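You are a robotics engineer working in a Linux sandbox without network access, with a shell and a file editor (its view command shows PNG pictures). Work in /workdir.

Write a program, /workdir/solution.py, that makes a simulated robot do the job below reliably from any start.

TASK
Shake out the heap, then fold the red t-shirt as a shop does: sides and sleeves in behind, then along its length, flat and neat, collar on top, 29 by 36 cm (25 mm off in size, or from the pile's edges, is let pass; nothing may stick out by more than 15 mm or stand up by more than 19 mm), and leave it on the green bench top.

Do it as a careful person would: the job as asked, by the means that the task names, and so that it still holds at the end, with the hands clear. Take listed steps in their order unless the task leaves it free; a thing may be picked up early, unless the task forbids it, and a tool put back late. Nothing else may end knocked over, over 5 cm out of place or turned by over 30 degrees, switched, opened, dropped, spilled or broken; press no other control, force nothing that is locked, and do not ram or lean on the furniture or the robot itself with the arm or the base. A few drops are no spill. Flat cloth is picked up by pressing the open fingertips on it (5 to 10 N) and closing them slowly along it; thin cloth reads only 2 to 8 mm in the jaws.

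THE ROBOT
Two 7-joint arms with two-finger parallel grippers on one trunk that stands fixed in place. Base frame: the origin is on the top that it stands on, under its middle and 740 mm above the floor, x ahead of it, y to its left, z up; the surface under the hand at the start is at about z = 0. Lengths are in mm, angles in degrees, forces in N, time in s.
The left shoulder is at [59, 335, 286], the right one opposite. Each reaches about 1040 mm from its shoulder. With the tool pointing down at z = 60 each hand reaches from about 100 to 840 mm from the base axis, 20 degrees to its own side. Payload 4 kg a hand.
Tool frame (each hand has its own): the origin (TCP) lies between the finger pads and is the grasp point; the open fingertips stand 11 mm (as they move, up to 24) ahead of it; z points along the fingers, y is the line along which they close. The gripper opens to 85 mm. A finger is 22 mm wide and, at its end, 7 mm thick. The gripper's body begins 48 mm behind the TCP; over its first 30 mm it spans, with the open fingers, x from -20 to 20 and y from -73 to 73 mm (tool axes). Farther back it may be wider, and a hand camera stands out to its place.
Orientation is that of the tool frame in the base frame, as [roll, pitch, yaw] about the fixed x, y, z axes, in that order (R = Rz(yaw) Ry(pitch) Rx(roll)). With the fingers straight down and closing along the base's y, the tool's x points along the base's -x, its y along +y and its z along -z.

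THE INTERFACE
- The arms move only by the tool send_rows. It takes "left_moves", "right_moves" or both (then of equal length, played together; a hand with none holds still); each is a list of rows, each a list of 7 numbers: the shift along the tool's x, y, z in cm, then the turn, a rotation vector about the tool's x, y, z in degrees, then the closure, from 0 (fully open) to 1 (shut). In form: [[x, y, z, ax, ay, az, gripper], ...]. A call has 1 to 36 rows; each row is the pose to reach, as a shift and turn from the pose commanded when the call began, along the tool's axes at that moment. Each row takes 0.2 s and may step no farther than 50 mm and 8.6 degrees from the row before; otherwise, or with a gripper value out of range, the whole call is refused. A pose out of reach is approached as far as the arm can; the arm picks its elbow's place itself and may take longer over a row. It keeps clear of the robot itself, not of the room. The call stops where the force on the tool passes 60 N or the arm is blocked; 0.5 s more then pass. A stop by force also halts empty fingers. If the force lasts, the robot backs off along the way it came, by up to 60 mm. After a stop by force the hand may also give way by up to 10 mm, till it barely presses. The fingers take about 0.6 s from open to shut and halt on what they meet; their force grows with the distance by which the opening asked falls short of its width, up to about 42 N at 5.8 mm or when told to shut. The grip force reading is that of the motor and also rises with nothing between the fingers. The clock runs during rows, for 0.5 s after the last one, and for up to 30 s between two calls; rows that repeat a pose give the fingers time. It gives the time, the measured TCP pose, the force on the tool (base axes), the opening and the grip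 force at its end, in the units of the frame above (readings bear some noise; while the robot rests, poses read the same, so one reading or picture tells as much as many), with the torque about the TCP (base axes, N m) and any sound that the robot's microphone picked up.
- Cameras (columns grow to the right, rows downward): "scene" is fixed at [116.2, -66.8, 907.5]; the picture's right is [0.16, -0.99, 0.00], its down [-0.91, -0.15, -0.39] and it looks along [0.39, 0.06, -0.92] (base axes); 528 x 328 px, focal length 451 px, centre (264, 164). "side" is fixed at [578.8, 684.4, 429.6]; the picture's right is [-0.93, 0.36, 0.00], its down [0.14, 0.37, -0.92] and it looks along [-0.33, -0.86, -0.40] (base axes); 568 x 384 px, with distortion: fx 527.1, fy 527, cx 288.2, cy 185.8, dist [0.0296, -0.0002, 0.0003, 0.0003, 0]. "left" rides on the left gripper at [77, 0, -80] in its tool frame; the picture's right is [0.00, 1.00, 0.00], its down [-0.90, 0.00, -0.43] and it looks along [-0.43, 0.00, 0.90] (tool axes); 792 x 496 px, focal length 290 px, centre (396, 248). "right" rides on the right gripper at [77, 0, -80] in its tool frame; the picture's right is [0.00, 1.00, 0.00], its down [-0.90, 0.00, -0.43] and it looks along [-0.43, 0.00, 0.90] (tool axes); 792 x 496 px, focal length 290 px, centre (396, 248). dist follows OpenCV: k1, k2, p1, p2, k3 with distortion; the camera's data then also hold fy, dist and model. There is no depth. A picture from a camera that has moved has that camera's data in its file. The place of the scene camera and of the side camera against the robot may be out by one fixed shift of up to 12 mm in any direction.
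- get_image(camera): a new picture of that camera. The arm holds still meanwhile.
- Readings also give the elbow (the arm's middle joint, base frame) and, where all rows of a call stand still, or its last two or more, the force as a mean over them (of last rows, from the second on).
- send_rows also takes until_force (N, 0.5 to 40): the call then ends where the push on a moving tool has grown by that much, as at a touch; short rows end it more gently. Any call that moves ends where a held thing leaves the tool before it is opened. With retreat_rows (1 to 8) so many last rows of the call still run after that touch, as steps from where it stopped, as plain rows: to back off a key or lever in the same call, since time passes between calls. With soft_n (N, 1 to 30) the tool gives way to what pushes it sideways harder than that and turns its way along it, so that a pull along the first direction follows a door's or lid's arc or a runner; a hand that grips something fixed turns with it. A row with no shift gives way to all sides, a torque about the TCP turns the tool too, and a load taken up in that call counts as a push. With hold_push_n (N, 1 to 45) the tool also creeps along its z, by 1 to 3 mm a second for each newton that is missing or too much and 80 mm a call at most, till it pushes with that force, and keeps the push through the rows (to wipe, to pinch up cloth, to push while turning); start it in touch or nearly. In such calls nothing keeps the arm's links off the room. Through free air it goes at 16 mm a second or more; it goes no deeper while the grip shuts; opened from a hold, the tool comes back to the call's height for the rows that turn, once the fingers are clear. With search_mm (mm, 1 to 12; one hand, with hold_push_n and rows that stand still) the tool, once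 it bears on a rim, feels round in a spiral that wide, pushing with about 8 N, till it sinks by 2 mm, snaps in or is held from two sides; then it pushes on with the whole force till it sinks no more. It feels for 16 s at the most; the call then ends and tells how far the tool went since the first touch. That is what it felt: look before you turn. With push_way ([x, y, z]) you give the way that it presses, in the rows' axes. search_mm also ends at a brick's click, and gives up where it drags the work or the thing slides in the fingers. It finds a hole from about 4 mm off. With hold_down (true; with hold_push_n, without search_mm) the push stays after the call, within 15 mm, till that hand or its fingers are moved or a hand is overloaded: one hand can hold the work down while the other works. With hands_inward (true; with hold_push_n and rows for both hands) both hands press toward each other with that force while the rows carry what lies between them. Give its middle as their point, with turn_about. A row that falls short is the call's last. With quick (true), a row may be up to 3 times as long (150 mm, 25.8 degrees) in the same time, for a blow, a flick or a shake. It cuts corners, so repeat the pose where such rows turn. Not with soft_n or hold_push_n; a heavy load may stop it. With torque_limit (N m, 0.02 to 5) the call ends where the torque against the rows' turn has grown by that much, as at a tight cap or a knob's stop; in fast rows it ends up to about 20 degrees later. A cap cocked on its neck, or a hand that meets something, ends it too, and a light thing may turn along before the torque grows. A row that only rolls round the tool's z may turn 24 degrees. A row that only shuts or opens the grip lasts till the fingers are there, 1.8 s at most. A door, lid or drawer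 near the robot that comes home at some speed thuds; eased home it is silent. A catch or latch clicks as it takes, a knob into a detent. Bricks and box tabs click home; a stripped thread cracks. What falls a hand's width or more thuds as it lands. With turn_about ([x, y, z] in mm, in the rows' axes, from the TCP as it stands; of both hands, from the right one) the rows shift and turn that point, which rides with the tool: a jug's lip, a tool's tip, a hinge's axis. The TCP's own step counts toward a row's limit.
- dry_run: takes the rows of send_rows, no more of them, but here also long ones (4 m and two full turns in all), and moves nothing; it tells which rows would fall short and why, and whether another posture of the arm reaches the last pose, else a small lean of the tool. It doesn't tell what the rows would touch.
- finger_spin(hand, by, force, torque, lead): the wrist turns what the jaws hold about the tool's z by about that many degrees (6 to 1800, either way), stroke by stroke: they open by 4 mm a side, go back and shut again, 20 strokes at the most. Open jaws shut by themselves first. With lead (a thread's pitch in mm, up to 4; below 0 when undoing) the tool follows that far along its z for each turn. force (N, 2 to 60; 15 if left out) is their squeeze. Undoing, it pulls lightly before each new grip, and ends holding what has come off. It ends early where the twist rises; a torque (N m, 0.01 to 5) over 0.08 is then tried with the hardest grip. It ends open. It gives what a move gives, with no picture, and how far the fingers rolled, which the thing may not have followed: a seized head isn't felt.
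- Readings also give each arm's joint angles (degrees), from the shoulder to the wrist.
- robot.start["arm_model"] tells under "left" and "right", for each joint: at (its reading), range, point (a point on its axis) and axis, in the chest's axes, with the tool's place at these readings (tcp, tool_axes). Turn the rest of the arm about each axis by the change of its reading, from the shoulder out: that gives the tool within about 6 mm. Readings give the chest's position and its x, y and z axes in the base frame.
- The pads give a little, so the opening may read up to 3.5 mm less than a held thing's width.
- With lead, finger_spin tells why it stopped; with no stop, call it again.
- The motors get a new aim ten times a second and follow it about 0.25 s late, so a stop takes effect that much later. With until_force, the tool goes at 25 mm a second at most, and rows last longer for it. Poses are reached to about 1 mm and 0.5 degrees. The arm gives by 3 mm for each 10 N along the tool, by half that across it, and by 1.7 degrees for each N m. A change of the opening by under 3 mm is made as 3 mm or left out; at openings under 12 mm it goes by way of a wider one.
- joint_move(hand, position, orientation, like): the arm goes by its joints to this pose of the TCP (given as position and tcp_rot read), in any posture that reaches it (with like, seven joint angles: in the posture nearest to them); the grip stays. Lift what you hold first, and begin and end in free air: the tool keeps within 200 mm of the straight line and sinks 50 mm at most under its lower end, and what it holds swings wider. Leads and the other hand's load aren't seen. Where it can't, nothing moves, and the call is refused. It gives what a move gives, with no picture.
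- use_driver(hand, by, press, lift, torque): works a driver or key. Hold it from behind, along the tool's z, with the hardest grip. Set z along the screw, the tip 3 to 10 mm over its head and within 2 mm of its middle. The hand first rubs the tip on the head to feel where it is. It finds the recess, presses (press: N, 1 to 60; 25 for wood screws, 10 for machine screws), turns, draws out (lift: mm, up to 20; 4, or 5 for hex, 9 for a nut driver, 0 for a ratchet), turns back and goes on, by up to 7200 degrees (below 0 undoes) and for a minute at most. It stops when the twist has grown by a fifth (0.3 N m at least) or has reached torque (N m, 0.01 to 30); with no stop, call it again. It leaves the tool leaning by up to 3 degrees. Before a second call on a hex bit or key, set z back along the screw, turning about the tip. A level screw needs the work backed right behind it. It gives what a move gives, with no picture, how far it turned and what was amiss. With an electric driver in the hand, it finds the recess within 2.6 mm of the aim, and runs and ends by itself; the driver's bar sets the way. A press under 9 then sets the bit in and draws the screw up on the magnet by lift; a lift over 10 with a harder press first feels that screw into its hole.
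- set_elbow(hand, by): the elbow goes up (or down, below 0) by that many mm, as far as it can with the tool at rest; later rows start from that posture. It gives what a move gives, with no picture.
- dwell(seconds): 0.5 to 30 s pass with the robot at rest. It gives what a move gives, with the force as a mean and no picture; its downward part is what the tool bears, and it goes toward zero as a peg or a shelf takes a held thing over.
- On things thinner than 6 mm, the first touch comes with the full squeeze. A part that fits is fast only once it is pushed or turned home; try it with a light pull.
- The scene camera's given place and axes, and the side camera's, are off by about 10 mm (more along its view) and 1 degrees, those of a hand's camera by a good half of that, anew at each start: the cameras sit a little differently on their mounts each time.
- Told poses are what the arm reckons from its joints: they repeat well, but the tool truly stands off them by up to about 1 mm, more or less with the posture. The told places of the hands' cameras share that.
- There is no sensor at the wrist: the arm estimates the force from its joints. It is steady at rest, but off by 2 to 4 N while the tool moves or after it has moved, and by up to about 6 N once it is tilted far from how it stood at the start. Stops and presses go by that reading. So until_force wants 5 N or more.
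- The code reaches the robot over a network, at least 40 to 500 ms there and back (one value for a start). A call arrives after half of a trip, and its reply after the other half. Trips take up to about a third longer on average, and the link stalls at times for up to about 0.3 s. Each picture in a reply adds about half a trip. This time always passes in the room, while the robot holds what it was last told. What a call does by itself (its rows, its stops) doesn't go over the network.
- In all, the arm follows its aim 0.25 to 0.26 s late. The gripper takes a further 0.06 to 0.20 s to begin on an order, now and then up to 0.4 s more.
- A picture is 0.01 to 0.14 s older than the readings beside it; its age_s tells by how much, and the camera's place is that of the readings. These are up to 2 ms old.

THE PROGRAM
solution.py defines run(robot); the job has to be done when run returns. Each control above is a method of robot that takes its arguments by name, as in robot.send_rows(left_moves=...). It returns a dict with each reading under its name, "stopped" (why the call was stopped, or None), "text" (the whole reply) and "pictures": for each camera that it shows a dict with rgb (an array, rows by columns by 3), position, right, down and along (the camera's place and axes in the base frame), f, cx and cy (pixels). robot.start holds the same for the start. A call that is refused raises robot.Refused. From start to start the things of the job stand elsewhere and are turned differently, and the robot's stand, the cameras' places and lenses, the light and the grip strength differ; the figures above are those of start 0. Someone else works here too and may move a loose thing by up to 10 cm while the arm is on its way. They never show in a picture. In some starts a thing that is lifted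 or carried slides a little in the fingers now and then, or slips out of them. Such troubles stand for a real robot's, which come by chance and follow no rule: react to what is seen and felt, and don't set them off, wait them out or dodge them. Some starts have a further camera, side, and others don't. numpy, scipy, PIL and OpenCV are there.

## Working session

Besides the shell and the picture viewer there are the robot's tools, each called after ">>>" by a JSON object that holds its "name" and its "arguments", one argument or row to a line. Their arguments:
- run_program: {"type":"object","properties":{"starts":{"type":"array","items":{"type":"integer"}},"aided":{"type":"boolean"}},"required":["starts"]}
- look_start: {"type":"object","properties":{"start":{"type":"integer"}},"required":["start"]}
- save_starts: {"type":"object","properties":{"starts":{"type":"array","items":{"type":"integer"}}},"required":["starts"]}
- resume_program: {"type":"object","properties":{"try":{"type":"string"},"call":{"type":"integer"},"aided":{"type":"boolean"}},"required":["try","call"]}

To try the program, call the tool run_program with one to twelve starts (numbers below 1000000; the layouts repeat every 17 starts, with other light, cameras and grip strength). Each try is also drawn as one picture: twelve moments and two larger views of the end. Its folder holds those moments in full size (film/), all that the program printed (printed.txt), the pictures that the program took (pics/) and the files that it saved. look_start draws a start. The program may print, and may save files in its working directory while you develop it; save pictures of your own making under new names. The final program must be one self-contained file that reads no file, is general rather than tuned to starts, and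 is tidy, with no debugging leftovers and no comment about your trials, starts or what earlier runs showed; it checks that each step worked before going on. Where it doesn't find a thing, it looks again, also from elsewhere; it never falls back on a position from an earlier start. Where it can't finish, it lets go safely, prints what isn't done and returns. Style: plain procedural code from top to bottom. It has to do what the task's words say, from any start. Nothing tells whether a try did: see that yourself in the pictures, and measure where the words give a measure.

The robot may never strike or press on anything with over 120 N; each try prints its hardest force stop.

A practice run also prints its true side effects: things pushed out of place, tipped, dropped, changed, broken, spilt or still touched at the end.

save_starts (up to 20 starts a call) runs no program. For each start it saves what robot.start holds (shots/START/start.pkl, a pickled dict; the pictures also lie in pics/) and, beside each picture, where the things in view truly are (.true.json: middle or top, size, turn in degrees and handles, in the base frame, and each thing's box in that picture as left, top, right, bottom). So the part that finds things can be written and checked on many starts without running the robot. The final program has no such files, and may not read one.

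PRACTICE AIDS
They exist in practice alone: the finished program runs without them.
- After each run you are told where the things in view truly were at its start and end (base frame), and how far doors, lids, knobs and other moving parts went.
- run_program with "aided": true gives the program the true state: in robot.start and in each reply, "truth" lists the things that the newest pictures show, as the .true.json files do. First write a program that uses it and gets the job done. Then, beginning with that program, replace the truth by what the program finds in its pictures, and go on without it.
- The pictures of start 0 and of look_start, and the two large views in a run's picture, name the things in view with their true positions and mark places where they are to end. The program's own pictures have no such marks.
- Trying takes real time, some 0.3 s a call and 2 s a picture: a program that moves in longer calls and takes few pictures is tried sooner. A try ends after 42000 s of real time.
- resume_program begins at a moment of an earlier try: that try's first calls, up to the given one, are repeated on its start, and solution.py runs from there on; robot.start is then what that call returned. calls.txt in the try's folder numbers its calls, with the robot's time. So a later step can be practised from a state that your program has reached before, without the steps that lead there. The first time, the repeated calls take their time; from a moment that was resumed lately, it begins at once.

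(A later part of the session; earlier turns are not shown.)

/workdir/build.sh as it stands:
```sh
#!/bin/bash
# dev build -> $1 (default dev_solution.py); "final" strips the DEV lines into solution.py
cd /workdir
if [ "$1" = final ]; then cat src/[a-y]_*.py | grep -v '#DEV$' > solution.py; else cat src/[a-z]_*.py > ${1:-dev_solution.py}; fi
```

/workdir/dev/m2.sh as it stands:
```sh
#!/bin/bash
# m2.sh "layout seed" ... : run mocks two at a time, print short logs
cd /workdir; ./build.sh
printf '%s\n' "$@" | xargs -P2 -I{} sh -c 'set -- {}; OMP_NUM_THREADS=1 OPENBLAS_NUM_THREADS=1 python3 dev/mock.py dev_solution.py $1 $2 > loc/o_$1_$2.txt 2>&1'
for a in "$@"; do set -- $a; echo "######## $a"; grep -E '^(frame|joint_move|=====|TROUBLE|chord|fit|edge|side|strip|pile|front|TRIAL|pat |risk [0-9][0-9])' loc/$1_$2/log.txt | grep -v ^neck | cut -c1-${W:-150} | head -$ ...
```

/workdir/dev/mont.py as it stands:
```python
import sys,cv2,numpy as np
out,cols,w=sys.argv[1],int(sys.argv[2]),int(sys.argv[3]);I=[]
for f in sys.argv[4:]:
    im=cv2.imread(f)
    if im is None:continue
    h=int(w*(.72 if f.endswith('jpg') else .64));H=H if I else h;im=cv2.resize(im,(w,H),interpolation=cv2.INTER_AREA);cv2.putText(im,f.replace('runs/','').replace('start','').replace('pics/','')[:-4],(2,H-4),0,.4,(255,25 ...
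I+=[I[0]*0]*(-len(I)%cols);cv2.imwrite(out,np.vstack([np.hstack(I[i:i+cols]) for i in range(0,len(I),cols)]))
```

```bash
cd /workdir && cat src/d_hands.py src/d_plans.py
```

```text
# ---------------------------------------------------------------- handling cloth

HOVER, JAWS, PATIENCE = 110.0, 42.0, 520.0


def holds(hand):
    return W["state"][hand][4] == 0 and W["reply"][hand + "_gripper_width"] > 1


def carry(*ways, quick=False):
    """Move with cloth in hand, and make sure that it is still there."""
    holders = [hand for hand in HANDS if holds(hand)]
    move(*ways, quick=quick)
    if not all(holds(hand) for hand in holders):
        raise Trouble("the cloth slipped out")


def detour(goal):
    """Ways to a goal by a halfway point that has play, so that the arms can get round each other and the room."""
    return [{hand: np.r_[(W["state"][hand] + goal[hand][:7]) / 2, 150] for hand in goal}, goal]


def travel(*goals):
    """Take the hands to the best of several goals."""
    carry(*choose([detour(goal) for goal in goals])["ways"])


def both(frame, ahead, height, span, yaws=None, **rest):
    """Goals for the two hands, this far apart along a frame's line, but neither farther out than it may go."""
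    back, out = W["bench"]["axes"][0], {}
    for hand in HANDS:
        to_wall = W["bench"]["wall"] - 26 - spot_in(frame, 0, SIDE[hand] * span / 2, 0)[:2] @ back
        out[hand] = min(ahead, frame.get("limits", {}).get(hand, ahead), to_wall / (frame["axes"][0] @ back))
    half = np.sqrt(max(span ** 2 - (out["left"] - out["right"]) ** 2, 0)) / 2
    return {hand: pose(spot_in(frame, out[hand], SIDE[hand] * half, height), yaws and yaws[hand], **rest)
            for hand in HANDS}


def hanging(frame, span, yaws=None, **rest):
    return both(frame, frame["hang"], HANG_HEIGHT, span, yaws, **rest)


def perch(frame, hand, ahead, across, height, view):
    """A pose near this one, off the walls and with the arm at ease, looking to its own side (1) or the other (-1)."""
    shifts = np.array(list(itertools.product(range(-200, 201, 10), repeat=2)), float)
    origin, angle, points = frame["origin"][None], frame["angle"], shifts + [ahead, across]
    spots = spread(origin, angle, points)[0]
    cost = np.abs(shifts) @ [0.5, 1.5] + np.maximum(np.abs(reach_to(origin, angle, points, SIDE[hand])[0] - 530) - 70, 0)
    cost += 5 * np.maximum(np.maximum(120 - wall_gaps(origin, angle, points)[0], spots @ W["bench"]["axes"][1] - W["bench"]["left"] - 60), 0)
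    return pose(at(spots[cost.argmin()], height), angle - SIDE[hand] * view * 90, 85, (0, 0), play=80)


def park(hand):
    return perch(W["lanes"][OTHER[hand]], hand, 0, SIDE[hand] * 450, 360, -1)


def look(frame, aside=0):
    """Pictures from both hands, high over the bench."""
    W["middle"] = spot_in(frame, 260, 0, 0)[:2]  #DEV
    travel(*[{hand: perch(frame, hand, 240, aside + SIDE[hand] * 210, 450, view) for hand, view in zip(HANDS, views)}
             for views in itertools.product((1, -1), repeat=2)])
    raise_elbows()
    return [shoot(hand) for hand in HANDS]


def levelled(hand, spot, yaw):
    """The lean with which both fingertips meet the bench together."""
    return -direction(yaw) * (tilt_for(hand, at(spot, 0)[None])[0] @ direction(yaw))


def plan_reach(choices, costs, then=lambda grips, yaws: [], height=HOVER, crosswise=25):
    """Plan how to bring open hands over one of several sets of grips (by hand: a spot, and the line of the pleat).

    The wrists are turned so that the ways given by then(grips, yaws) can follow; at a cost, a pleat may lie crosswise.
    """
    plans, notes = [], []
    for grips, cost in zip(choices, costs):
        spots = {hand: spot for hand, (spot, _) in grips.items()}
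        for twists in itertools.product((0, 90, 180, 270), repeat=len(grips)):
            yaws = {hand: azimuth(hand, spot) + wrap(line + twist - azimuth(hand, spot))
                    for (hand, (spot, line)), twist in zip(grips.items(), twists)}
            over = {hand: pose(at(spot, height), yaws[hand], JAWS, levelled(hand, spot, yaws[hand]))
                    for hand, spot in spots.items()}
            plans.append(detour(over) + [{hand: pose(at(spot, 0)) for hand, spot in spots.items()}] + then(spots, yaws))
            notes.append((spots, cost, crosswise * np.count_nonzero(np.mod(twists, 180))))
    plan = choose(plans, [cost + twisted for _, cost, twisted in notes])
    spots, _, twisted = notes[plan["index"]]
    return dict(plan, spots=spots, bother=plan["bother"] + twisted)


def reach(plan):
    """Bring the hands over the plan's spots; gives those, and the ways that are to follow the pinch."""
    if plan["risk"] > MOST_RISK - 4:
        raise OutOfReach("the arms can't do it from here")
    move(*plan["ways"][:2])
    return plan["spots"], plan["ways"][3:]


def check_unmoved(spots, mask):
    """From just above, see that the cloth still lies as it did; gives the pictures."""
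    inner, outer = cv2.erode(mask, disc(12)) > 0, cv2.dilate(mask, disc(70)) == 0
    pictures = [shoot(hand) for hand in spots]
    for picture, spot in zip(pictures, spots.values()):
        cloth, bare = [e[0] > 0.5 for e in evidence([picture])]
        near = np.linalg.norm(GRID - np.float32(spot), axis=-1) < 130
        gone, come = (bare & inner & near).sum(), (cloth & outer & near & W["top"]).sum()
        log("unmoved", picture["name"], gone, come, (inner & near).sum())  #DEV
        if gone > 0.25 * (inner & near).sum() or come * CELL ** 2 > 3000:
            raise Trouble("the shirt has moved")
    return pictures


def pinch(spots, height=0.0, toward=(0, 0)):
    """Press the open fingertips on the cloth, close them slowly along it and lift a little.

    With toward, the finger on that side stays in place and the other one does all the gathering.
    """
    sweep = {hand: direction(W["state"][hand][3] + 90) for hand in spots}
    sweep = {hand: line * (line @ toward) for hand, line in sweep.items()}
    for attempt in range(3):
        opening, z = JAWS + 12 * attempt, height - 1.5 * attempt
        ends = {hand: spot + sweep[hand] * (JAWS - 9) / 2 for hand, spot in spots.items()}

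        def way(width, lift, rows=1):
            return dict({hand: pose(at(end - sweep[hand] * max(width - 9, 0) / 2, z + lift), opening=width)
                         for hand, end in ends.items()}, rows=rows)

        closing = [way(width, 0) for width in (*np.linspace(opening, 9, 5)[1:], 0)]
        move(way(opening, 20, 1 + attempt), way(opening, 0, 2), *closing, way(0, 1.5), way(0, 16, 2))
        spots = {hand: spot for hand, spot in spots.items() if not holds(hand)}
        if not spots:
            return
    raise Trouble("the fingers caught no cloth")


def shake(*hands):
    tops = {hand: place_of(hand) for hand in hands}
    carry(*[dict({hand: pose(top - [0, 0, dip]) for hand, top in tops.items()}, speed=600)
            for dip in (110, 0, 110, 0, 0, 0)], quick=True)


def stretch(frame, span):
    """Draw the hands apart till the cloth between them is taut; gives the span at which it just isn't."""
    def pull():
        return np.subtract(W["reply"]["right_force"], W["reply"]["left_force"])[:2] @ frame["axes"][1]

    slack = pull()
    while pull() - slack < 6 and span < 860:
        span += 30
        carry(hanging(frame, span))
        log("stretch", round(span), round(pull() - slack, 1))  #DEV
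    return span - 35


def laying(frame, span):
    """The ways by which hanging cloth is swung outward, laid down toward the robot and let go."""
    (near, far), drag = sorted(frame["limits"].values()), frame["drag"]
    return [dict(both(frame, far, HANG_HEIGHT, span), speed=600, rows=3),
            dict(both(frame, far, far - drag, span), speed=340),
            *[both(frame, ahead, ahead - drag, span) for ahead in (near, 100) if ahead < far - 10],
            dict(both(frame, 20, 8, span), speed=130), dict(both(frame, 10, 8, span, opening=38), rows=4),
            both(frame, 10, HOVER, span)]


def lay_down(frame, span):
    """Shake the cloth that hangs from both hands, and lay it down."""
    frame = suited(frame, span)
    carry(hanging(frame, span - 18))
    shake(*HANDS)
    trials(frame, span)  #DEV
    move(*laying(frame, span), quick=True)


def let_go():
    """Lower whatever is held onto the bench, open the hands and take them clear."""
    for hand in HANDS:
        sync(hand)
    holders = [hand for hand in HANDS if holds(hand)]
    if any(place_of(hand)[2] > 150 for hand in holders):
        goal = {hand: park(hand) for hand in HANDS}
        for hand in holders:
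            spot = spot_in(W["lanes"][holders[0]], 0, SIDE[hand] * 140, 80)
            goal[hand] = pose(spot, azimuth(hand, spot), 0, (0, 0), play=80)
        with contextlib.suppress(Trouble):
            travel({hand: pose(at(goal[hand], max(goal[hand][2], 420)), lean=(0, 0), play=80) for hand in HANDS})
            travel(goal)
    with contextlib.suppress(Trouble):
        play(trace([dict({hand: pose(place_of(hand) + [0, 0, 4], opening=50) for hand in HANDS}, rows=4)], parts=96))
    try:
        move({hand: pose(at(place_of(hand), max(place_of(hand)[2] + 20, 200)), play=40) for hand in HANDS})
        travel({hand: park(hand) for hand in HANDS})
    except Trouble:
        for hand in HANDS:
            reposture(hand, park(hand))


# ---------------------------------------------------------------- plans for the steps

def plan_diagonal(frame, held, span):
    """Plan how to take cloth that is held by two far corners to where it can hang, stretch it and lay it down."""
    return choose([[hanging(frame, held - 50, dict(zip(HANDS, yaws)), lean=(0, 0)), hanging(frame, held - 10),
                    hanging(frame, span)] + laying(frame, span)
                   for yaws in itertools.product(frame["angle"] + np.array([90, -90]), repeat=2)])


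def plan_hang(frame, left, right):
    """Plan how to lift the shirt by two spots and lay it down again."""
    span, line = np.linalg.norm(left - right), heading(left - right)
    frame = suited(frame, span)

    def then(_, yaws):
        yaws = {hand: yaws[hand] + wrap(frame["angle"] + 90 - line) for hand in HANDS}
        return [hanging(frame, span - 40, yaws, opening=0, lean=(0, 0)), hanging(frame, span - 10), *laying(frame, span)]

    return plan_reach([{"left": (left, line), "right": (right, line)}], [0], then)


def plan_roll(spots, ends, way, top, run, rests):
    """Plan how to pinch cloth at two spots, roll it over to the ends no higher than top, let go and stroke it flat.

    It comes down along this run for each millimetre of its height, and is let go at the heights given by rests.
    """
    starts = spots + way * JAWS / 2
    peaks = np.minimum(top, 0.38 * (ends - starts) @ way)
    slopes, orders = np.outer(peaks, way), [HANDS, HANDS[::-1]]
    if abs(spots[0, 1] - spots[1, 1]) > 300:
        del orders[int(spots[0, 1] > spots[1, 1])]

    def then(hands, _):
        def stage(places, heights, opening=0, **pace):
            return dict({hand: pose(at(place, height), opening=opening, lean=(0, 0))
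                         for hand, place, height in zip(hands, places, heights)}, **pace)

        return [stage(starts + 1.28 * slopes, peaks, speed=200), stage(ends - run * slopes, peaks, speed=220),
                stage(ends, rests, speed=130), stage(ends + 10 * way, rests, JAWS, rows=4),
                stage(ends + 55 * way, np.add(rests, 4), JAWS, rows=3), stage(ends + 60 * way, [HOVER] * 2, JAWS)]

    return plan_reach([{hand: (spot, heading(way) + 90) for hand, spot in zip(hands, spots)} for hands in orders],
                      [0, 0], then)


def plan_side(spots, hinge, way):
    """Plan the fold of a sleeve and a hem corner about the line through the hinge."""
    starts = spots + way * JAWS / 2
    return plan_roll(spots, starts + 2 * np.outer((hinge - starts) @ way, way), way, 140, 1.28, (14, 9))


def plan_length(tops, hems, way):
    """Plan the fold that takes two spots of the shoulders' edge onto two spots of the hem."""
    return plan_roll(tops + way * JAWS / 2, hems - 10 * way, way, 88, 0.45, (21, 21))


def plan_frame(collar, span=np.linalg.norm(HEM_GRIP - SHOULDER_GRIP)):
    """Of the likely lines along which to lay the shirt down, the one from which the arms do best."""
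    best = dict(cost=np.inf)
    for frame in likely_frames(collar, span):
        if frame["cost"] > best["cost"] - 10:
            break
        middle, (ahead, across) = (SHOULDER_GRIP[1] + HEM_GRIP[1]) / 2, frame["axes"]

        def spots(*points):
            return frame["origin"] + (np.array(points) + [FIRST_FOLD, -middle]) @ [ahead, -collar * across]

        if collar:
            sleeve = (min(CUFF_CORNER[0], frame["extent"] - FIRST_FOLD - 16), CUFF_CORNER[1])
            lanes = (INSET - FIRST_FOLD, WIDTH - INSET - FIRST_FOLD)
            plans = [plan_hang(frame, *spots(SHOULDER_GRIP, HEM_GRIP)[::collar]),
                     plan_side(spots(sleeve, HEM_CORNER), frame["origin"] + WIDTH * ahead, -ahead),
                     plan_length(*[spots(*[(x, y) for x in lanes]) for y in (28, LENGTH)], -collar * across)]
        else:
            ends = [(spot_in(frame, 20, side * (span / 2 - 35), 0)[:2], frame["angle"] + 90) for side in (1, -1)]
            plans = [plan_diagonal(frame, 620, span), plan_reach([dict(zip(HANDS, ends))], [0], crosswise=10)]
        log("try", collar, round(span), {k: I(frame[k]) for k in ("cost", "origin", "angle", "extent")}, I(list(frame["limits"].values())), [(round(p["bother"]), round(p["risk"])) for p in plans])  #DEV
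        frame["cost"] += sum(plan["bother"] for plan in plans) / 2
        best = min(best, frame, key=lambda frame: frame["cost"])
    log("frame", collar, {k: I(best[k]) for k in ("cost", "origin", "angle", "extent")}, I(list(best["limits"].values())))  #DEV
    return best
```

```bash
cd /workdir && TRIALS=1 timeout 570 dev/m2.sh "0 1" "3 1"
```

```text
######## 0 1
frame 1 {'cost': 7, 'origin': [170, -160], 'angle': 12, 'extent': 530} [590, 485]
frame -1 {'cost': 30, 'origin': [215, 56], 'angle': -9, 'extent': 500} [450, 545]
frame 0 {'cost': 18, 'origin': [215, -136], 'angle': -3, 'extent': 477} [470, 510]
frame 0 {'cost': 11, 'origin': [180, -172], 'angle': 0, 'extent': 487} [525, 525]
===== {'folds': 0, 'hangs': 0, 'stuck': 0} 17.8
chord 499 4.3
chord 580 4.3
===== {'folds': 0, 'hangs': 0, 'stuck': 0} 100.1
fit [(1552, np.float64(1.0), [131, 555, 62]), (287, np.float64(0.42), [67, 518, -263]), (158, np.float64(0.34), [17, 242, -510])]
edge [-348, 326] bow 41 share 1.0 M 487
front -0.02
side 1 1.0 0.0 turn -163
side -1 1.0 0.68 turn 60
TRIAL (200, 3, 2) [400, 400] [82, 328, 423, 125]
TRIAL (300, 3, 3) [400, 400] [83, 325, 421, 122]
===== {'folds': 0, 'hangs': 1, 'stuck': 0} 158.8
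fit [(1447, np.float64(0.99), [193, 236, 216]), (781, np.float64(0.68), [346, 229, -448]), (342, np.float64(0.45), [129, 511, -6])]
edge [0, -134] bow 31 share 0.99 M 485
front -0.009
side 1 0.0 0.4 turn 168
side -1 1.0 1.0 turn -2
===== {'folds': 0, 'hangs': 2, 'stuck': 0} 187.2
fit [(1481, np.float64(1.0), [194, 234, 223]), (812, np.float64(0.69), [346, 234, -442]), (329, np.float64(0.45), [129, 513, 1])]
edge [-6, -10] bow 5 share 1.0 M 487
front -0.015
===== {'folds': 1, 'hangs': 2, 'stuck': 0} 203.6
strip [672, 284] [10, 7] [2, 5] widths [276, 275, 277, 278, 277, 279, 284, 286, 292]
pat [[299, -477], [491, -401]] 0
pat [[248, -458], [455, -440]] 0
pat [[232, -377], [469, -321]] 0
pat [[213, -296], [450, -240]] 0
pat [[194, -214], [431, -158]] 0
Not done: the folded shirt is not as neat as asked.
clock 235 awake 163 compute 47.3 real 200
######## 3 1
frame 1 {'cost': 222, 'origin': [100, 164], 'angle': -6, 'extent': 388} [380, 420]
frame -1 {'cost': 207, 'origin': [100, 152], 'angle': -6, 'extent': 428} [380, 440]
frame 0 {'cost': 141, 'origin': [135, 128], 'angle': 6, 'extent': 370} [410, 330]
frame 0 {'cost': 97, 'origin': [95, 164], 'angle': -6, 'extent': 412} [375, 450]
===== {'folds': 0, 'hangs': 0, 'stuck': 0} 19.3
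chord 515 4.3
chord 536 4.3
chord 585 4.3
===== {'folds': 0, 'hangs': 0, 'stuck': 0} 135.4
fit [(1081, np.float64(0.97), [47, 433, -67]), (236, np.float64(0.4), [112, 407, 261]), (-334, np.float64(0.01), [299, 163, 536])]
edge [-393, 385] bow 70 share 0.97 M 415
front -0.017
side 1 1.0 0.0 turn -44
side -1 1.0 0.0 turn 143
===== {'folds': 0, 'hangs': 2, 'stuck': 0} 167.7
fit [(928, np.float64(0.7), [348, 132, -227]), (581, np.float64(0.55), [81, 453, 86]), (412, np.float64(0.52), [203, 34, 421])]
edge [38, -14] bow 16 share 0.7 M 487
front -0.015
side 1 1.0 0.58 turn 1
side -1 0.0 0.0 turn -180
TRIAL (300, 4, 3) [380, 400] [227, 131, 156, 309]
risk 22 strain 1.8 left short 14 row 12 at [407, 428, 280, 92, 0, 6, -4] q [75, 9, 98, 107, -6, 65, -67]; left joint 4 2 row 23 at [142, 456, 8, 91, 0
TRIAL (300, 3, 4) [380, 400] [226, 120, 159, 343]
===== {'folds': 0, 'hangs': 4, 'stuck': 0} 230.3
fit [(556, np.float64(0.53), [118, 443, 290]), (599, np.float64(0.54), [8, 214, -189]), (614, np.float64(0.7), [45, 473, -61])]
edge [-383, 289] bow 107 share 0.7 M 135
front -0.014
side 1 0.0 0.0 turn -70
side -1 0.81 0.0 turn 146
TROUBLE the held thing left the tool
===== {'folds': 0, 'hangs': 4, 'stuck': 0.5} 251.6
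fit [(508, np.float64(0.51), [118, 445, 292]), (576, np.float64(0.53), [8, 214, -188]), (626, np.float64(0.65), [40, 429, -91])]
Not done: the shirt is not folded.
238.1 left TORN
clock 417 awake 306 compute 76.1 real 377
```

```bash
cd /workdir && ls loc/3_1 | head -50; grep -nE 'TRIAL|=====|TROUBLE|^risk|stretch|^choose' loc/3_1/log.txt | cut -c1-260 | tail -50; cat src/c_shirt.py | sed -n 150,275p
```

```text
film.png
log.txt
s01.jpg
s02.jpg
s03.jpg
s04.jpg
s05.jpg
s06.jpg
s07.jpg
s08.jpg
s09.jpg
s10.jpg
s11.jpg
s12.jpg
s13.jpg
s14.jpg
s15.jpg
s16.jpg
s17.jpg
s18.jpg
s19.jpg
s20.jpg
s21.jpg
282:risk 0 strain 1.0 left joint 4 4 row 23 at [160, 454, 24, 83, 0, -1, -3]
287:TRIAL (300, 4, 3) [380, 400] [227, 131, 156, 309]
288:risk 9 strain 0.4 left joint 4 3 row 2 at [233, 444, 109, 84, 0, -1, -3]
293:risk 0 strain 1.1 left joint 6 4 row 1 at [230, 438, 590, 89, 0, 1, -8]
298:risk 22 strain 1.8 left short 14 row 12 at [407, 428, 280, 92, 0, 6, -4] q [75, 9, 98, 107, -6, 65, -67]; left joint 4 2 row 23 at [142, 456, 8, 91, 0, 3, -2]
303:TRIAL (300, 3, 4) [380, 400] [226, 120, 159, 343]
304:risk 1 strain 1.3 left short 5 row 14 at [365, 424, 475, 90, 0, 5, -5] q [61, -18, 47, 81, 23, 100, -99]; left joint 4 2 row 0 at [173, 452, 42, 91, 0, 3, -2]
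313:risk 3 strain 3.3 left short 12 row 15 at [413, 428, 273, 84, 0, 12, -4] q [71, 12, 91, 109, -3, 60, -64]; left joint 4 4 row 22 at [215, 449, 73, 84, 0, 8, 4]
318:choose of 4 [(2, 0, 0)] 
324:===== {'folds': 0, 'hangs': 4, 'stuck': 0} 230.3
331:choose of 16 [(15, 10, 1)] left short 10 row 46 at [408, 413, 269, -7, 0, -4, -7] q [94, -10, 107, 108, 4, 63, 19]; left joint 4 4 row 51 at [254, 430, 115, -6, 0, -5, -4]
343:TROUBLE the held thing left the tool
352:choose of 1 [(0, 5, 0)] 
357:choose of 4 [(3, 0, 0)] 
363:===== {'folds': 0, 'hangs': 4, 'stuck': 0.5} 251.6
370:choose of 16 [(6, 10, 2)] 
386:#stretch:1025 rows 1 clock 268.0 dt 0.9 real 1 miss 0  
390:stretch 523 17.2
399:risk 1 strain 3.7 right joint 4 4 row 30 at [87, -73, 42, -69, 38, 4, 8]
404:choose of 4 [(3, 0, 0)] 
409:===== {'folds': 0, 'hangs': 6, 'stuck': 0} 282.7
416:choose of 16 [(6, 85, 20), (4, 43, 10), (14, 12, 1)] left joint 4 3 row 55 at [254, 430, 115, -7, 0, -4, -3]
417:risk 0 strain 1.2 
424:risk 0 strain 4.0 
430:risk 3 strain 0.0 
435:#stretch:1025 rows 1 clock 298.8 dt 0.9 real 1 miss 1  
439:stretch 597 8.9
448:risk 1 strain 2.4 left joint 4 4 row 19 at [255, 429, 115, -10, 0, -7, -5]
453:choose of 4 [(1, 0, 1)] 
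459:===== {'folds': 0, 'hangs': 8, 'stuck': 0} 315.3
460:choose of 1 [(0, 0, 0)] 
465:choose of 16 [(10, 0, 1)] 
484:choose of 4 [(2, 0, 0)] 
493:choose of 1 [(0, 0, 0)] 
513:choose of 4 [(0, 0, 0)] 
522:choose of 1 [(0, 0, 0)] 
542:choose of 4 [(2, 0, 0)] 
546:risk 0 strain 1.4 
552:choose of 4 [(1, 12, 2)] left joint 4 4 row 50 at [103, 522, 110, 144, 38, 3, 9]
557:#stretch:1025 rows 1 clock 401.7 dt 0.9 real 1 miss 0  
561:stretch 583 -0.9
562:#stretch:1025 rows 1 clock 402.6 dt 0.9 real 1 miss 1  
566:stretch 613 -1.6
567:#stretch:1025 rows 1 clock 403.5 dt 0.9 real 1 miss 0  
571:stretch 643 -0.2
572:#stretch:1025 rows 1 clock 404.4 dt 0.9 real 1 miss 1  
576:stretch 673 1.5
577:#stretch:1025 rows 1 clock 405.3 dt 0.9 real 1 miss 1  
581:stretch 703 18.6
590:risk 1 strain 3.8 left joint 4 4 row 33 at [140, 495, 110, 117, 38, 5, 7]
    inward = np.stack([slope[cell_of(points)] for slope in np.gradient(blurred[0])], 1)
    inward /= np.maximum(np.linalg.norm(inward, axis=1, keepdims=True), 1e-9)
    spots = points + 22 * inward
    return spots, heading(inward.T), sharpness - np.maximum(45 - W["room"][cell_of(spots)], 0) / 60


# ---------------------------------------------------------------- where to lay it

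HANG_HEIGHT = 590.0
# How far apart the hands may be when they hold two far corners.
DIAGONALS = (790, 700)


def spread(origins, angle, points):
    """Points (ahead, across) laid out from each of several origins."""
    return origins[:, None] + np.asarray(points, float) @ axes_of(angle)


def room_at(origins, angle, points):
    return W["room"][cell_of(spread(origins, angle, points))]


def reach_to(origins, angle, points, side):
    return np.linalg.norm(spread(origins, angle, points) - W["shoulder"][HANDS[(1 - side) // 2]], axis=-1)


def wall_gaps(origins, angle, points):
    back, left = np.moveaxis(spread(origins, angle, points) @ W["bench"]["axes"].T, -1, 0)
    return np.minimum(W["bench"]["wall"] - back, left - W["bench"]["right"] - 40)


def excess(values):
    return np.maximum(values, 0).max(1)


def folding_cost(origins, angle, collar):
    """How little room there is to fold the shirt, with the middle of its first fold at each origin."""
    body = [(BODY_DROP, collar * a) for a in range(-320, 260, 48)] + [(230, collar * 360), (135, collar * 350)]
    room = room_at(origins, angle, body + [(b, -collar * 320) for b in range(0, 383, 48)])
    cost = 3 * excess(8 - room) + 0.15 * excess(60 - room)
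    cost += 0.5 * excess(85 - wall_gaps(origins, angle, [(BODY_DROP - 20, -collar * 300)]))
    cost += excess(50 - wall_gaps(origins, angle, [(WIDTH - INSET, collar * 320), (WIDTH - INSET, -collar * 350)]))
    room = room_at(origins, angle, [(INSET, collar * a) for a in range(-350, 311, 20)])
    cost += 2 * excess(49 - room) + 0.3 * excess(104 - room)
    cost += 0.3 * excess(175 - reach_to(origins, angle, [(INSET, -collar * a) for a in range(-310, 351, 60)], -collar))
    cost += excess(reach_to(origins, angle, [(WIDTH - INSET, -collar * 350)], collar) - 1000)
    cost += excess(reach_to(origins, angle, [(INSET, collar * 310)], -collar) - 800)
    pile = spread(origins, angle, [(b, -collar * a) for b in (-12, WIDTH + 12) for a in (-10, 385)])
    return cost + 3 * excess(pile @ W["bench"]["axes"][1] - W["bench"]["left"])


def likely_frames(collar, span):
    """Lines along which hands this far apart could lay the shirt down, the most promising ones first: by a folded
    side, with the collar to the left (1) or right (-1), or by two far corners (0)."""
    origins = np.array(list(itertools.product(range(40, 420, 5), range(-400, 480, 12))), float)
    origins, depths, found = origins[W["room"][cell_of(origins)] > 0], np.arange(250, 591, 5), []

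    def run_of(free):
        return depths[np.maximum(np.cumprod(free, axis=1).sum(1) - 1, 0)]

    for angle in W["bench"]["angle"] + np.arange(-60, 61, 3):
        cost, limits = np.full(len(origins), 0.6 * abs(angle) ** 0.7 + 10 * max(abs(angle) - 50, 0)), {}
        deepest = np.min([run_of(room_at(origins, angle, [(b, across) for b in depths]) > 5)
                          for across in ((collar * 200, collar * 90) if collar else (-150, 0, 150))], axis=0)
        for side in (1, -1):
            line, end = [(b, side * span / 2) for b in depths], [(10, side * span / 2)]
            limits[side] = np.minimum(run_of((wall_gaps(origins, angle, line) > 28)
                                             & (reach_to(origins, angle, line, side) < 880)), deepest + 30)
            near = reach_to(origins, angle, end, side)
            cost += 2 * excess(130 - near) + 0.3 * excess(200 - near) + excess(near - 700)
            arm = np.linspace(spread(origins, angle, end)[:, 0], W["shoulder"][HANDS[(1 - side) // 2]], 12, axis=1)
            cost += 0.7 * excess(np.linspace(130, 100, 12) - np.linalg.norm(arm, axis=-1))
            cost += excess(150 - reach_to(origins, angle, end, -side))
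            cost += excess(40 - room_at(origins, angle, end)) + 0.2 * excess(90 - room_at(origins, angle, end))
        limits = {side: np.minimum(limits[side], limits[-side] + (40 if side == -collar else 160)) for side in (1, -1)}
        edge = room_at(origins, angle, [(0, a) for a in np.linspace(-span / 2 - 20, span / 2 + 20, 41)])
        inside = room_at(origins, angle, [(b, a * (span - b) / 14) for b in range(40, 241, 50) for a in range(-7, 8)])
        cost += 3 * excess(3 - edge) + 0.2 * excess(30 - edge) + 1000 * (inside < 0).any(1)
        depth = (limits[1] + limits[-1]) / 2 + 0.3 * collar * (limits[1] - limits[-1])
        if collar:
            cost += 0.15 * (590 - depth) + 25 * (depth < SLEEVE_DROP + 25) + 0.6 * np.maximum(440 - depth, 0)
            cost += 2 * np.maximum(405 - depth, 0) + 2 * np.maximum(BODY_DROP + 10 - limits[-collar], 0)
            cost += folding_cost(origins, angle, collar)
        else:
            cost += 0.05 * (590 - depth) + 0.7 * np.maximum(490 - depth, 0) + 0.03 * np.abs(origins[:, 1])
            sides = room_at(origins, angle, [(b, side * (span - b) / 2) for b in (0, 150, 300) for side in (1, -1)])
            cost += excess(20 - sides) + 0.2 * excess(90 - sides)
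        for k in np.argsort(cost)[:40]:
            far = max(limits[1][k], limits[-1][k])
            drag = np.clip((far - 410) / 3, 10, 60)
            found.append(dict(cost=cost[k], origin=origins[k], angle=angle, axes=axes_of(angle), span=span, drag=drag,
                              limits={hand: limits[SIDE[hand]][k] for hand in HANDS}, extent=min(depth[k], far - drag),
                              hang=far - (300 if far < 540 else 100)))
    frames = []
    for frame in sorted(found, key=lambda frame: frame["cost"]):
        if all(np.linalg.norm(frame["origin"] - f["origin"]) + 5 * abs(frame["angle"] - f["angle"]) > 45 for f in frames):
            frames.append(frame)
    return frames[:6]


def suited(frame, span):
    """The frame, moved along its line so that hands this far apart, not as planned, have room at its near end."""
    shifts = np.linspace(-0.5, 0.5, 11) * (frame["span"] - span)
    origins = frame["origin"] + np.outer(shifts, frame["axes"][1])
    room = room_at(origins, frame["angle"], [(10, span / 2), (10, -span / 2)])
    return dict(frame, origin=origins[(excess(100 - room) + 0.1 * np.abs(shifts)).argmin()])


def spot_in(frame, ahead, across, height):
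    return at(frame["origin"] + np.array([ahead, across]) @ frame["axes"], height)


def plan_lane(holder):
    """A free line across the bench, along which this hand can draw the shirt out for the other one to take its end."""
    origins = np.array(list(itertools.product(range(200, 620, 20), range(-400, 480, 20))), float)
    side, found = SIDE[holder], []
    line = np.array([(0, side * a) for a in range(-315, 421, 105)])
    for angle in W["bench"]["angle"] * np.array([0, 0.25, 0.5, 0.75, 1]):
        room = room_at(origins, angle, line)
        cost = np.maximum(190 - room, 0).mean(1) + excess(50 - room) + 0.05 * np.abs(origins[:, 1])
        cost += 2 * excess(110 - wall_gaps(origins, angle, line))
        cost += 0.5 * excess(np.abs(reach_to(origins, angle, line[1:], side) - 500) - 150)
        cost += 0.5 * excess(np.abs(reach_to(origins, angle, line[:4], -side) - 480) - 150)
        found.append((cost.min(), dict(origin=origins[cost.argmin()], angle=angle, axes=axes_of(angle))))
    log("lane", [(round(c), I(f["origin"])) for c, f in found])  #DEV
    return min(found, key=lambda f: f[0])[1]
```

```bash
cd /workdir && python3 dev/mont.py v/b.png 4 1800 loc/3_1/s0[5-9].jpg loc/3_1/s1[0-6].jpg; sed -n 1,150p src/c_shirt.py
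```

```text
# ---------------------------------------------------------------- the shirt's shape
# Points of the shirt: sideways from its middle line, and down from the top of the collar.

LENGTH, WIDTH, PILE_LENGTH = 678.0, 290.0, 360.0
HALF_OUTLINE = np.array([(0, 17), (40, 12), (78, 0), (83, 20), (208, 62), (302, 124), (366, 186), (289, 290),
                         (242, 282), (247, LENGTH), (0, LENGTH)], float)
SHOULDER_GRIP, HEM_GRIP = np.array([153, 66.0]), np.array([166, LENGTH - 28])
HEM_CORNER, CUFF_CORNER, SLEEVE_ROOT = np.array([228, LENGTH - 20]), np.array([338, 188.0]), np.array([225, 112.0])
# Where those two grips put the first fold, how far the other sleeve and side reach from it, and how far inside its
# edges the folded strip is taken.
FIRST_FOLD, SLEEVE_DROP, BODY_DROP, INSET = 135.0, 501.0, 382.0, 32.0
# Where the two hands pat the pile: along it from the hem, and across it from its middle.
PATS = np.array([[(18, -80), (-12, 125)], [(-12, -125), (18, 80)],
                 *[[(along, -122), (along, 122)] for along in (-95, -178, -262)]])


def spaced(polygon, step):
    """Evenly spaced points round a polygon, and the outward normals there."""
    closed = np.vstack([polygon, polygon[:1]])
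    run = np.r_[0, np.cumsum(np.linalg.norm(np.diff(closed, axis=0), axis=1))]
    marks = np.arange(0, run[-1] - step / 2, step)
    points = np.c_[np.interp(marks, run, closed[:, 0]), np.interp(marks, run, closed[:, 1])]
    along = np.roll(points, -1, 0) - np.roll(points, 1, 0)
    outward = np.c_[along[:, 1], -along[:, 0]] * np.sign(cv2.contourArea(points.astype(np.float32), True))
    return points, outward / np.maximum(np.linalg.norm(outward, axis=1, keepdims=True), 1e-9)


OUTLINE, NORMALS = spaced(np.vstack([HALF_OUTLINE, HALF_OUTLINE[-2:0:-1] * [-1, 1]]), 5.0)
# The collar and the sleeves tell more about how the shirt lies than its straight sides do.
TELLING = np.where(OUTLINE[:, 1] < 330, 1.3, 0.7)


def peaks_of(merit, count):
    """The best few local peaks of a merit that runs round in a ring."""
    round_it = np.max([np.roll(merit, k) for k in range(-7, 8)], axis=0)
    peaks = np.nonzero(merit == round_it)[0]
    return peaks[np.argsort(-merit[peaks])[:count]]


def placed(fit, points):
    """Points of the shirt in the base frame; a fit is the angle of its sideways axis and its collar's place."""
    return np.asarray(points) @ axes_of(fit[0]) + fit[1:]


def depth_in(frame, points):
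    return (np.asarray(points) - frame["origin"]) @ frame["axes"][0]


def rough_fits(mask, frame):
    """The few places where the shirt's outline agrees best with the mask's, away from where it was let go."""
    step, size = 8, 170
    b, a = np.meshgrid(*[step * (np.arange(size) - size // 2)] * 2, indexing="ij")
    middle = frame["origin"] + 150 * frame["axes"][0]
    gap = CELL * (cv2.distanceTransform(1 - mask, cv2.DIST_L2, 5) - cv2.distanceTransform(mask, cv2.DIST_L2, 5))
    gap = gap[cell_of(middle + np.dstack([b, a]) @ frame["axes"])]
    astray = np.clip((gap - 22) / 35, 0, 1) * np.where(b + 150 < frame["extent"] - 30, 0.8, 0.1)
    field = (np.exp(-(gap / 13) ** 2) - astray) * np.clip((b + 150 - 45) / 40, 0, 1)
    centre, found = np.array([0, LENGTH / 2]), []
    for angle in range(0, 360, 3):
        stamp = np.zeros((121, 121), np.float32)
        np.add.at(stamp, tuple(np.round((OUTLINE - centre) @ axes_of(angle) / step + 60).astype(int).T), TELLING)
        score = cv2.filter2D(field.astype(np.float32), -1, stamp, borderType=cv2.BORDER_CONSTANT)
        k = np.unravel_index(score.argmax(), score.shape)
        turn = frame["angle"] + angle
        found.append((score[k], np.r_[turn, middle + [b[k], a[k]] @ frame["axes"] - centre @ axes_of(turn)]))
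    return [found[k][1] for k in peaks_of(np.array([f[0] for f in found]), 3)]


def matches(fit, edge, gate):
    """For each point of the shirt's outline, the nearest point of the seen edge, and whether that is a match."""
    points, normals = placed(fit, OUTLINE), NORMALS @ axes_of(fit[0])
    _, nearest = cKDTree(np.c_[edge[0], 25 * edge[1]]).query(np.c_[points, 25 * normals])
    good = (np.linalg.norm(edge[0][nearest] - points, axis=1) < gate) & ((edge[1][nearest] * normals).sum(1) > 0.7)
    return edge[0][nearest], good


def fine_fit(fit, edge, focus=None):
    """Pull a fit onto the seen edge, all over or mainly round one point of the shirt."""
    weight = np.ones(len(OUTLINE))
    if focus is not None:
        weight = np.exp(-(np.linalg.norm(OUTLINE - focus, axis=1) / 130) ** 2) + 0.004
    for gate in (36, 30, 24, 20, 16, 16) if focus is None else (70, 55, 40, 30, 22, 16, 16):
        seen, good = matches(fit, edge, gate)
        points, normals = placed(fit, OUTLINE), NORMALS @ axes_of(fit[0])
        error, arm = ((seen - points) * normals).sum(1), points - fit[1:]
        slopes = np.c_[np.radians(arm[:, 0] * normals[:, 1] - arm[:, 1] * normals[:, 0]), normals]
        trust = (weight * good / (1 + (error / (gate / 3)) ** 2))[:, None] * slopes
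        fit = fit + np.linalg.solve(trust.T @ slopes + np.diag([1, 0.02, 0.02]), trust.T @ error)
    return fit


def read_shirt(mask, frame):
    """Make out the part of the shirt that lies flat beyond the edge at which it was let go."""
    points, normals = spaced(outline_of(mask), 6.0)
    normals = normals + np.roll(normals, 1, 0) + np.roll(normals, -1, 0)
    normals /= np.maximum(np.linalg.norm(normals, axis=1, keepdims=True), 1e-9)
    depth = depth_in(frame, points)
    loose = (depth > 130) | (depth > 30) & (normals @ frame["axes"][0] > -0.6)
    if loose.sum() < 50:
        return None
    edge = points[loose], normals[loose]
    found = []
    for fit in rough_fits(mask, frame):
        fit = fine_fit(fit, edge)
        good, out = matches(fit, edge, 18)[1], depth_in(frame, placed(fit, OUTLINE))
        due = (out > 60) & (good | (out < frame["extent"] - 30))
        merit = 5 * TELLING @ (due * (1.4 * good - 0.4))
        found.append((merit, dict(fit=fit, edge=edge, near=points[~loose], due=due, share=good[due].mean())))
    log("fit", [(round(m), round(f["share"], 2), I(f["fit"])) for m, f in found])  #DEV
    merit, shirt = max(found, key=lambda f: f[0])
    return shirt if merit > 480 else None


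def locate(shirt, point):
    """A point of the shirt in the base frame by the outline round it, and how well that outline is matched."""
    fit = fine_fit(shirt["fit"], shirt["edge"], point)
    round_it = (np.linalg.norm(OUTLINE - point, axis=1) < 125) & shirt["due"]
    return placed(fit, point), (matches(fit, shirt["edge"], 10)[1] & round_it).sum() / max(round_it.sum(), 25)


def neckline(shirt, pictures):
    """Above zero if the dark band of the low front neckline shows, below if not; None if that part isn't seen."""
    if locate(shirt, np.array([0, 20.0]))[1] < 0.4:
        return None
    fit = fine_fit(shirt["fit"], shirt["edge"], np.array([0, 20.0]))
    grid = placed(fit, np.stack(np.meshgrid(np.arange(-100, 101), np.arange(0, 141)), -1)).astype(np.float32)
    across = np.linspace(-62, 62, 60)
    band = np.c_[100 + across, 91 - across ** 2 / 79]
    normals = np.c_[across, np.full(len(across), 39.5)] / np.hypot(across, 39.5)[:, None]
    contrasts = []
    for picture in pictures:
        if sample(picture, picture["free"].astype(np.float32), grid, 3.0)[30:120, 30:170].mean() > 0.95:
            red = np.log(np.asarray(picture["rgb"], np.float32)[..., 0] + 8)
            patch = cv2.GaussianBlur(sample(picture, red, grid, 3.0), (0, 0), 2.5)
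            for shift in itertools.product(range(-15, 16, 3), repeat=2):
                inner, middle, outer = [patch[tuple(np.round(band + shift + step * normals).astype(int).T[::-1])]
                                        for step in (-19, 0, 21)]
                contrasts.append(np.median((np.minimum(inner, outer) - middle).reshape(3, -1), axis=1).min())
    log("neck", round(float(max(contrasts)), 3) if contrasts else None)  #DEV
    return max(contrasts) - 0.02 if contrasts else None


def corners_of(mask):
    """Spots just inside the mask's outline, the way inward from each, and how well a corner stands out there."""
    points = spaced(outline_of(mask), 6.0)[0]
    blurred = [cv2.GaussianBlur(mask.astype(np.float32), (0, 0), s / CELL) for s in (16, 36)]
    sharpness = 1 - (blurred[0] + blurred[1])[cell_of(points)]
    inward = np.stack([slope[cell_of(points)] for slope in np.gradient(blurred[0])], 1)
```

View /workdir/v/b.png

```text
read_image /workdir/v/b.png failed: ret.returncode=1, ret.stderr=b'convert: the picture is 7200x3888 pixels; each side may be at most 4096\n'
```

```bash
cd /workdir && python3 dev/mont.py v/b.png 4 450 loc/3_1/s0[5-9].jpg loc/3_1/s1[0-6].jpg
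```

```text
(no output)
```

View /workdir/v/b.png

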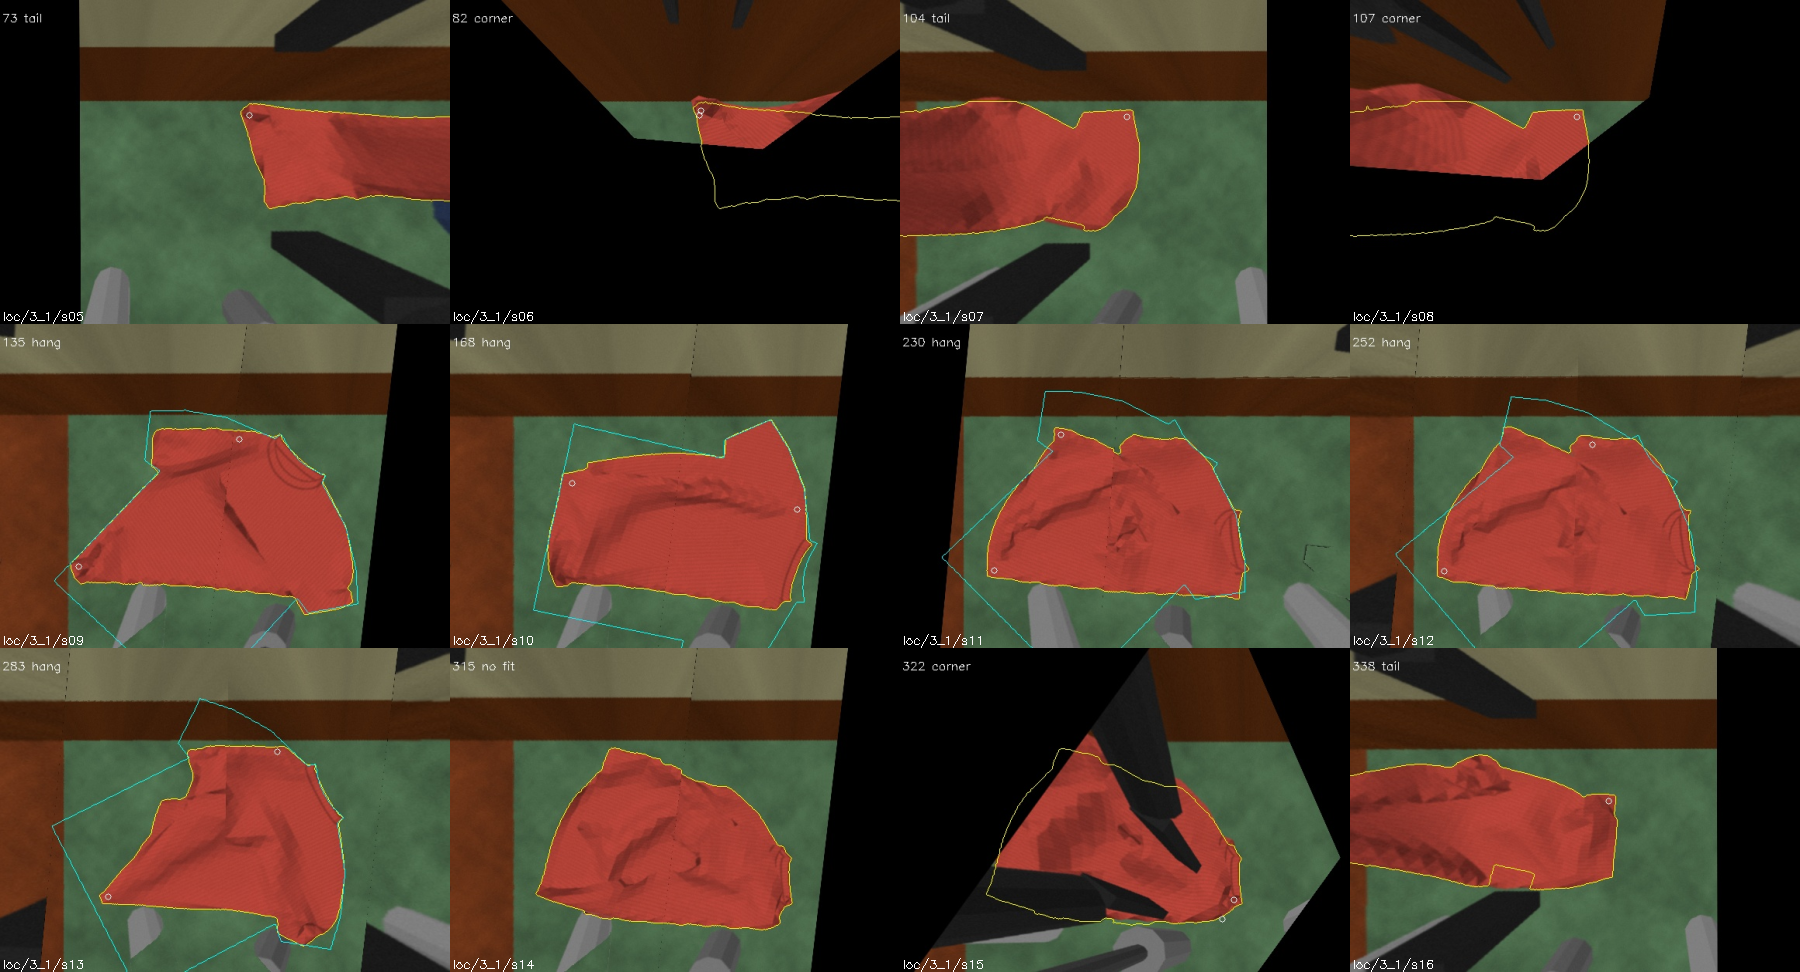

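```bash
cd /workdir && ./build.sh solution.py && rm -rf dev/src_wave5 && cp -r src dev/src_wave5 && python3 -c "import ast;ast.parse(open('solution.py').read())"
```

```text
(no output)
```

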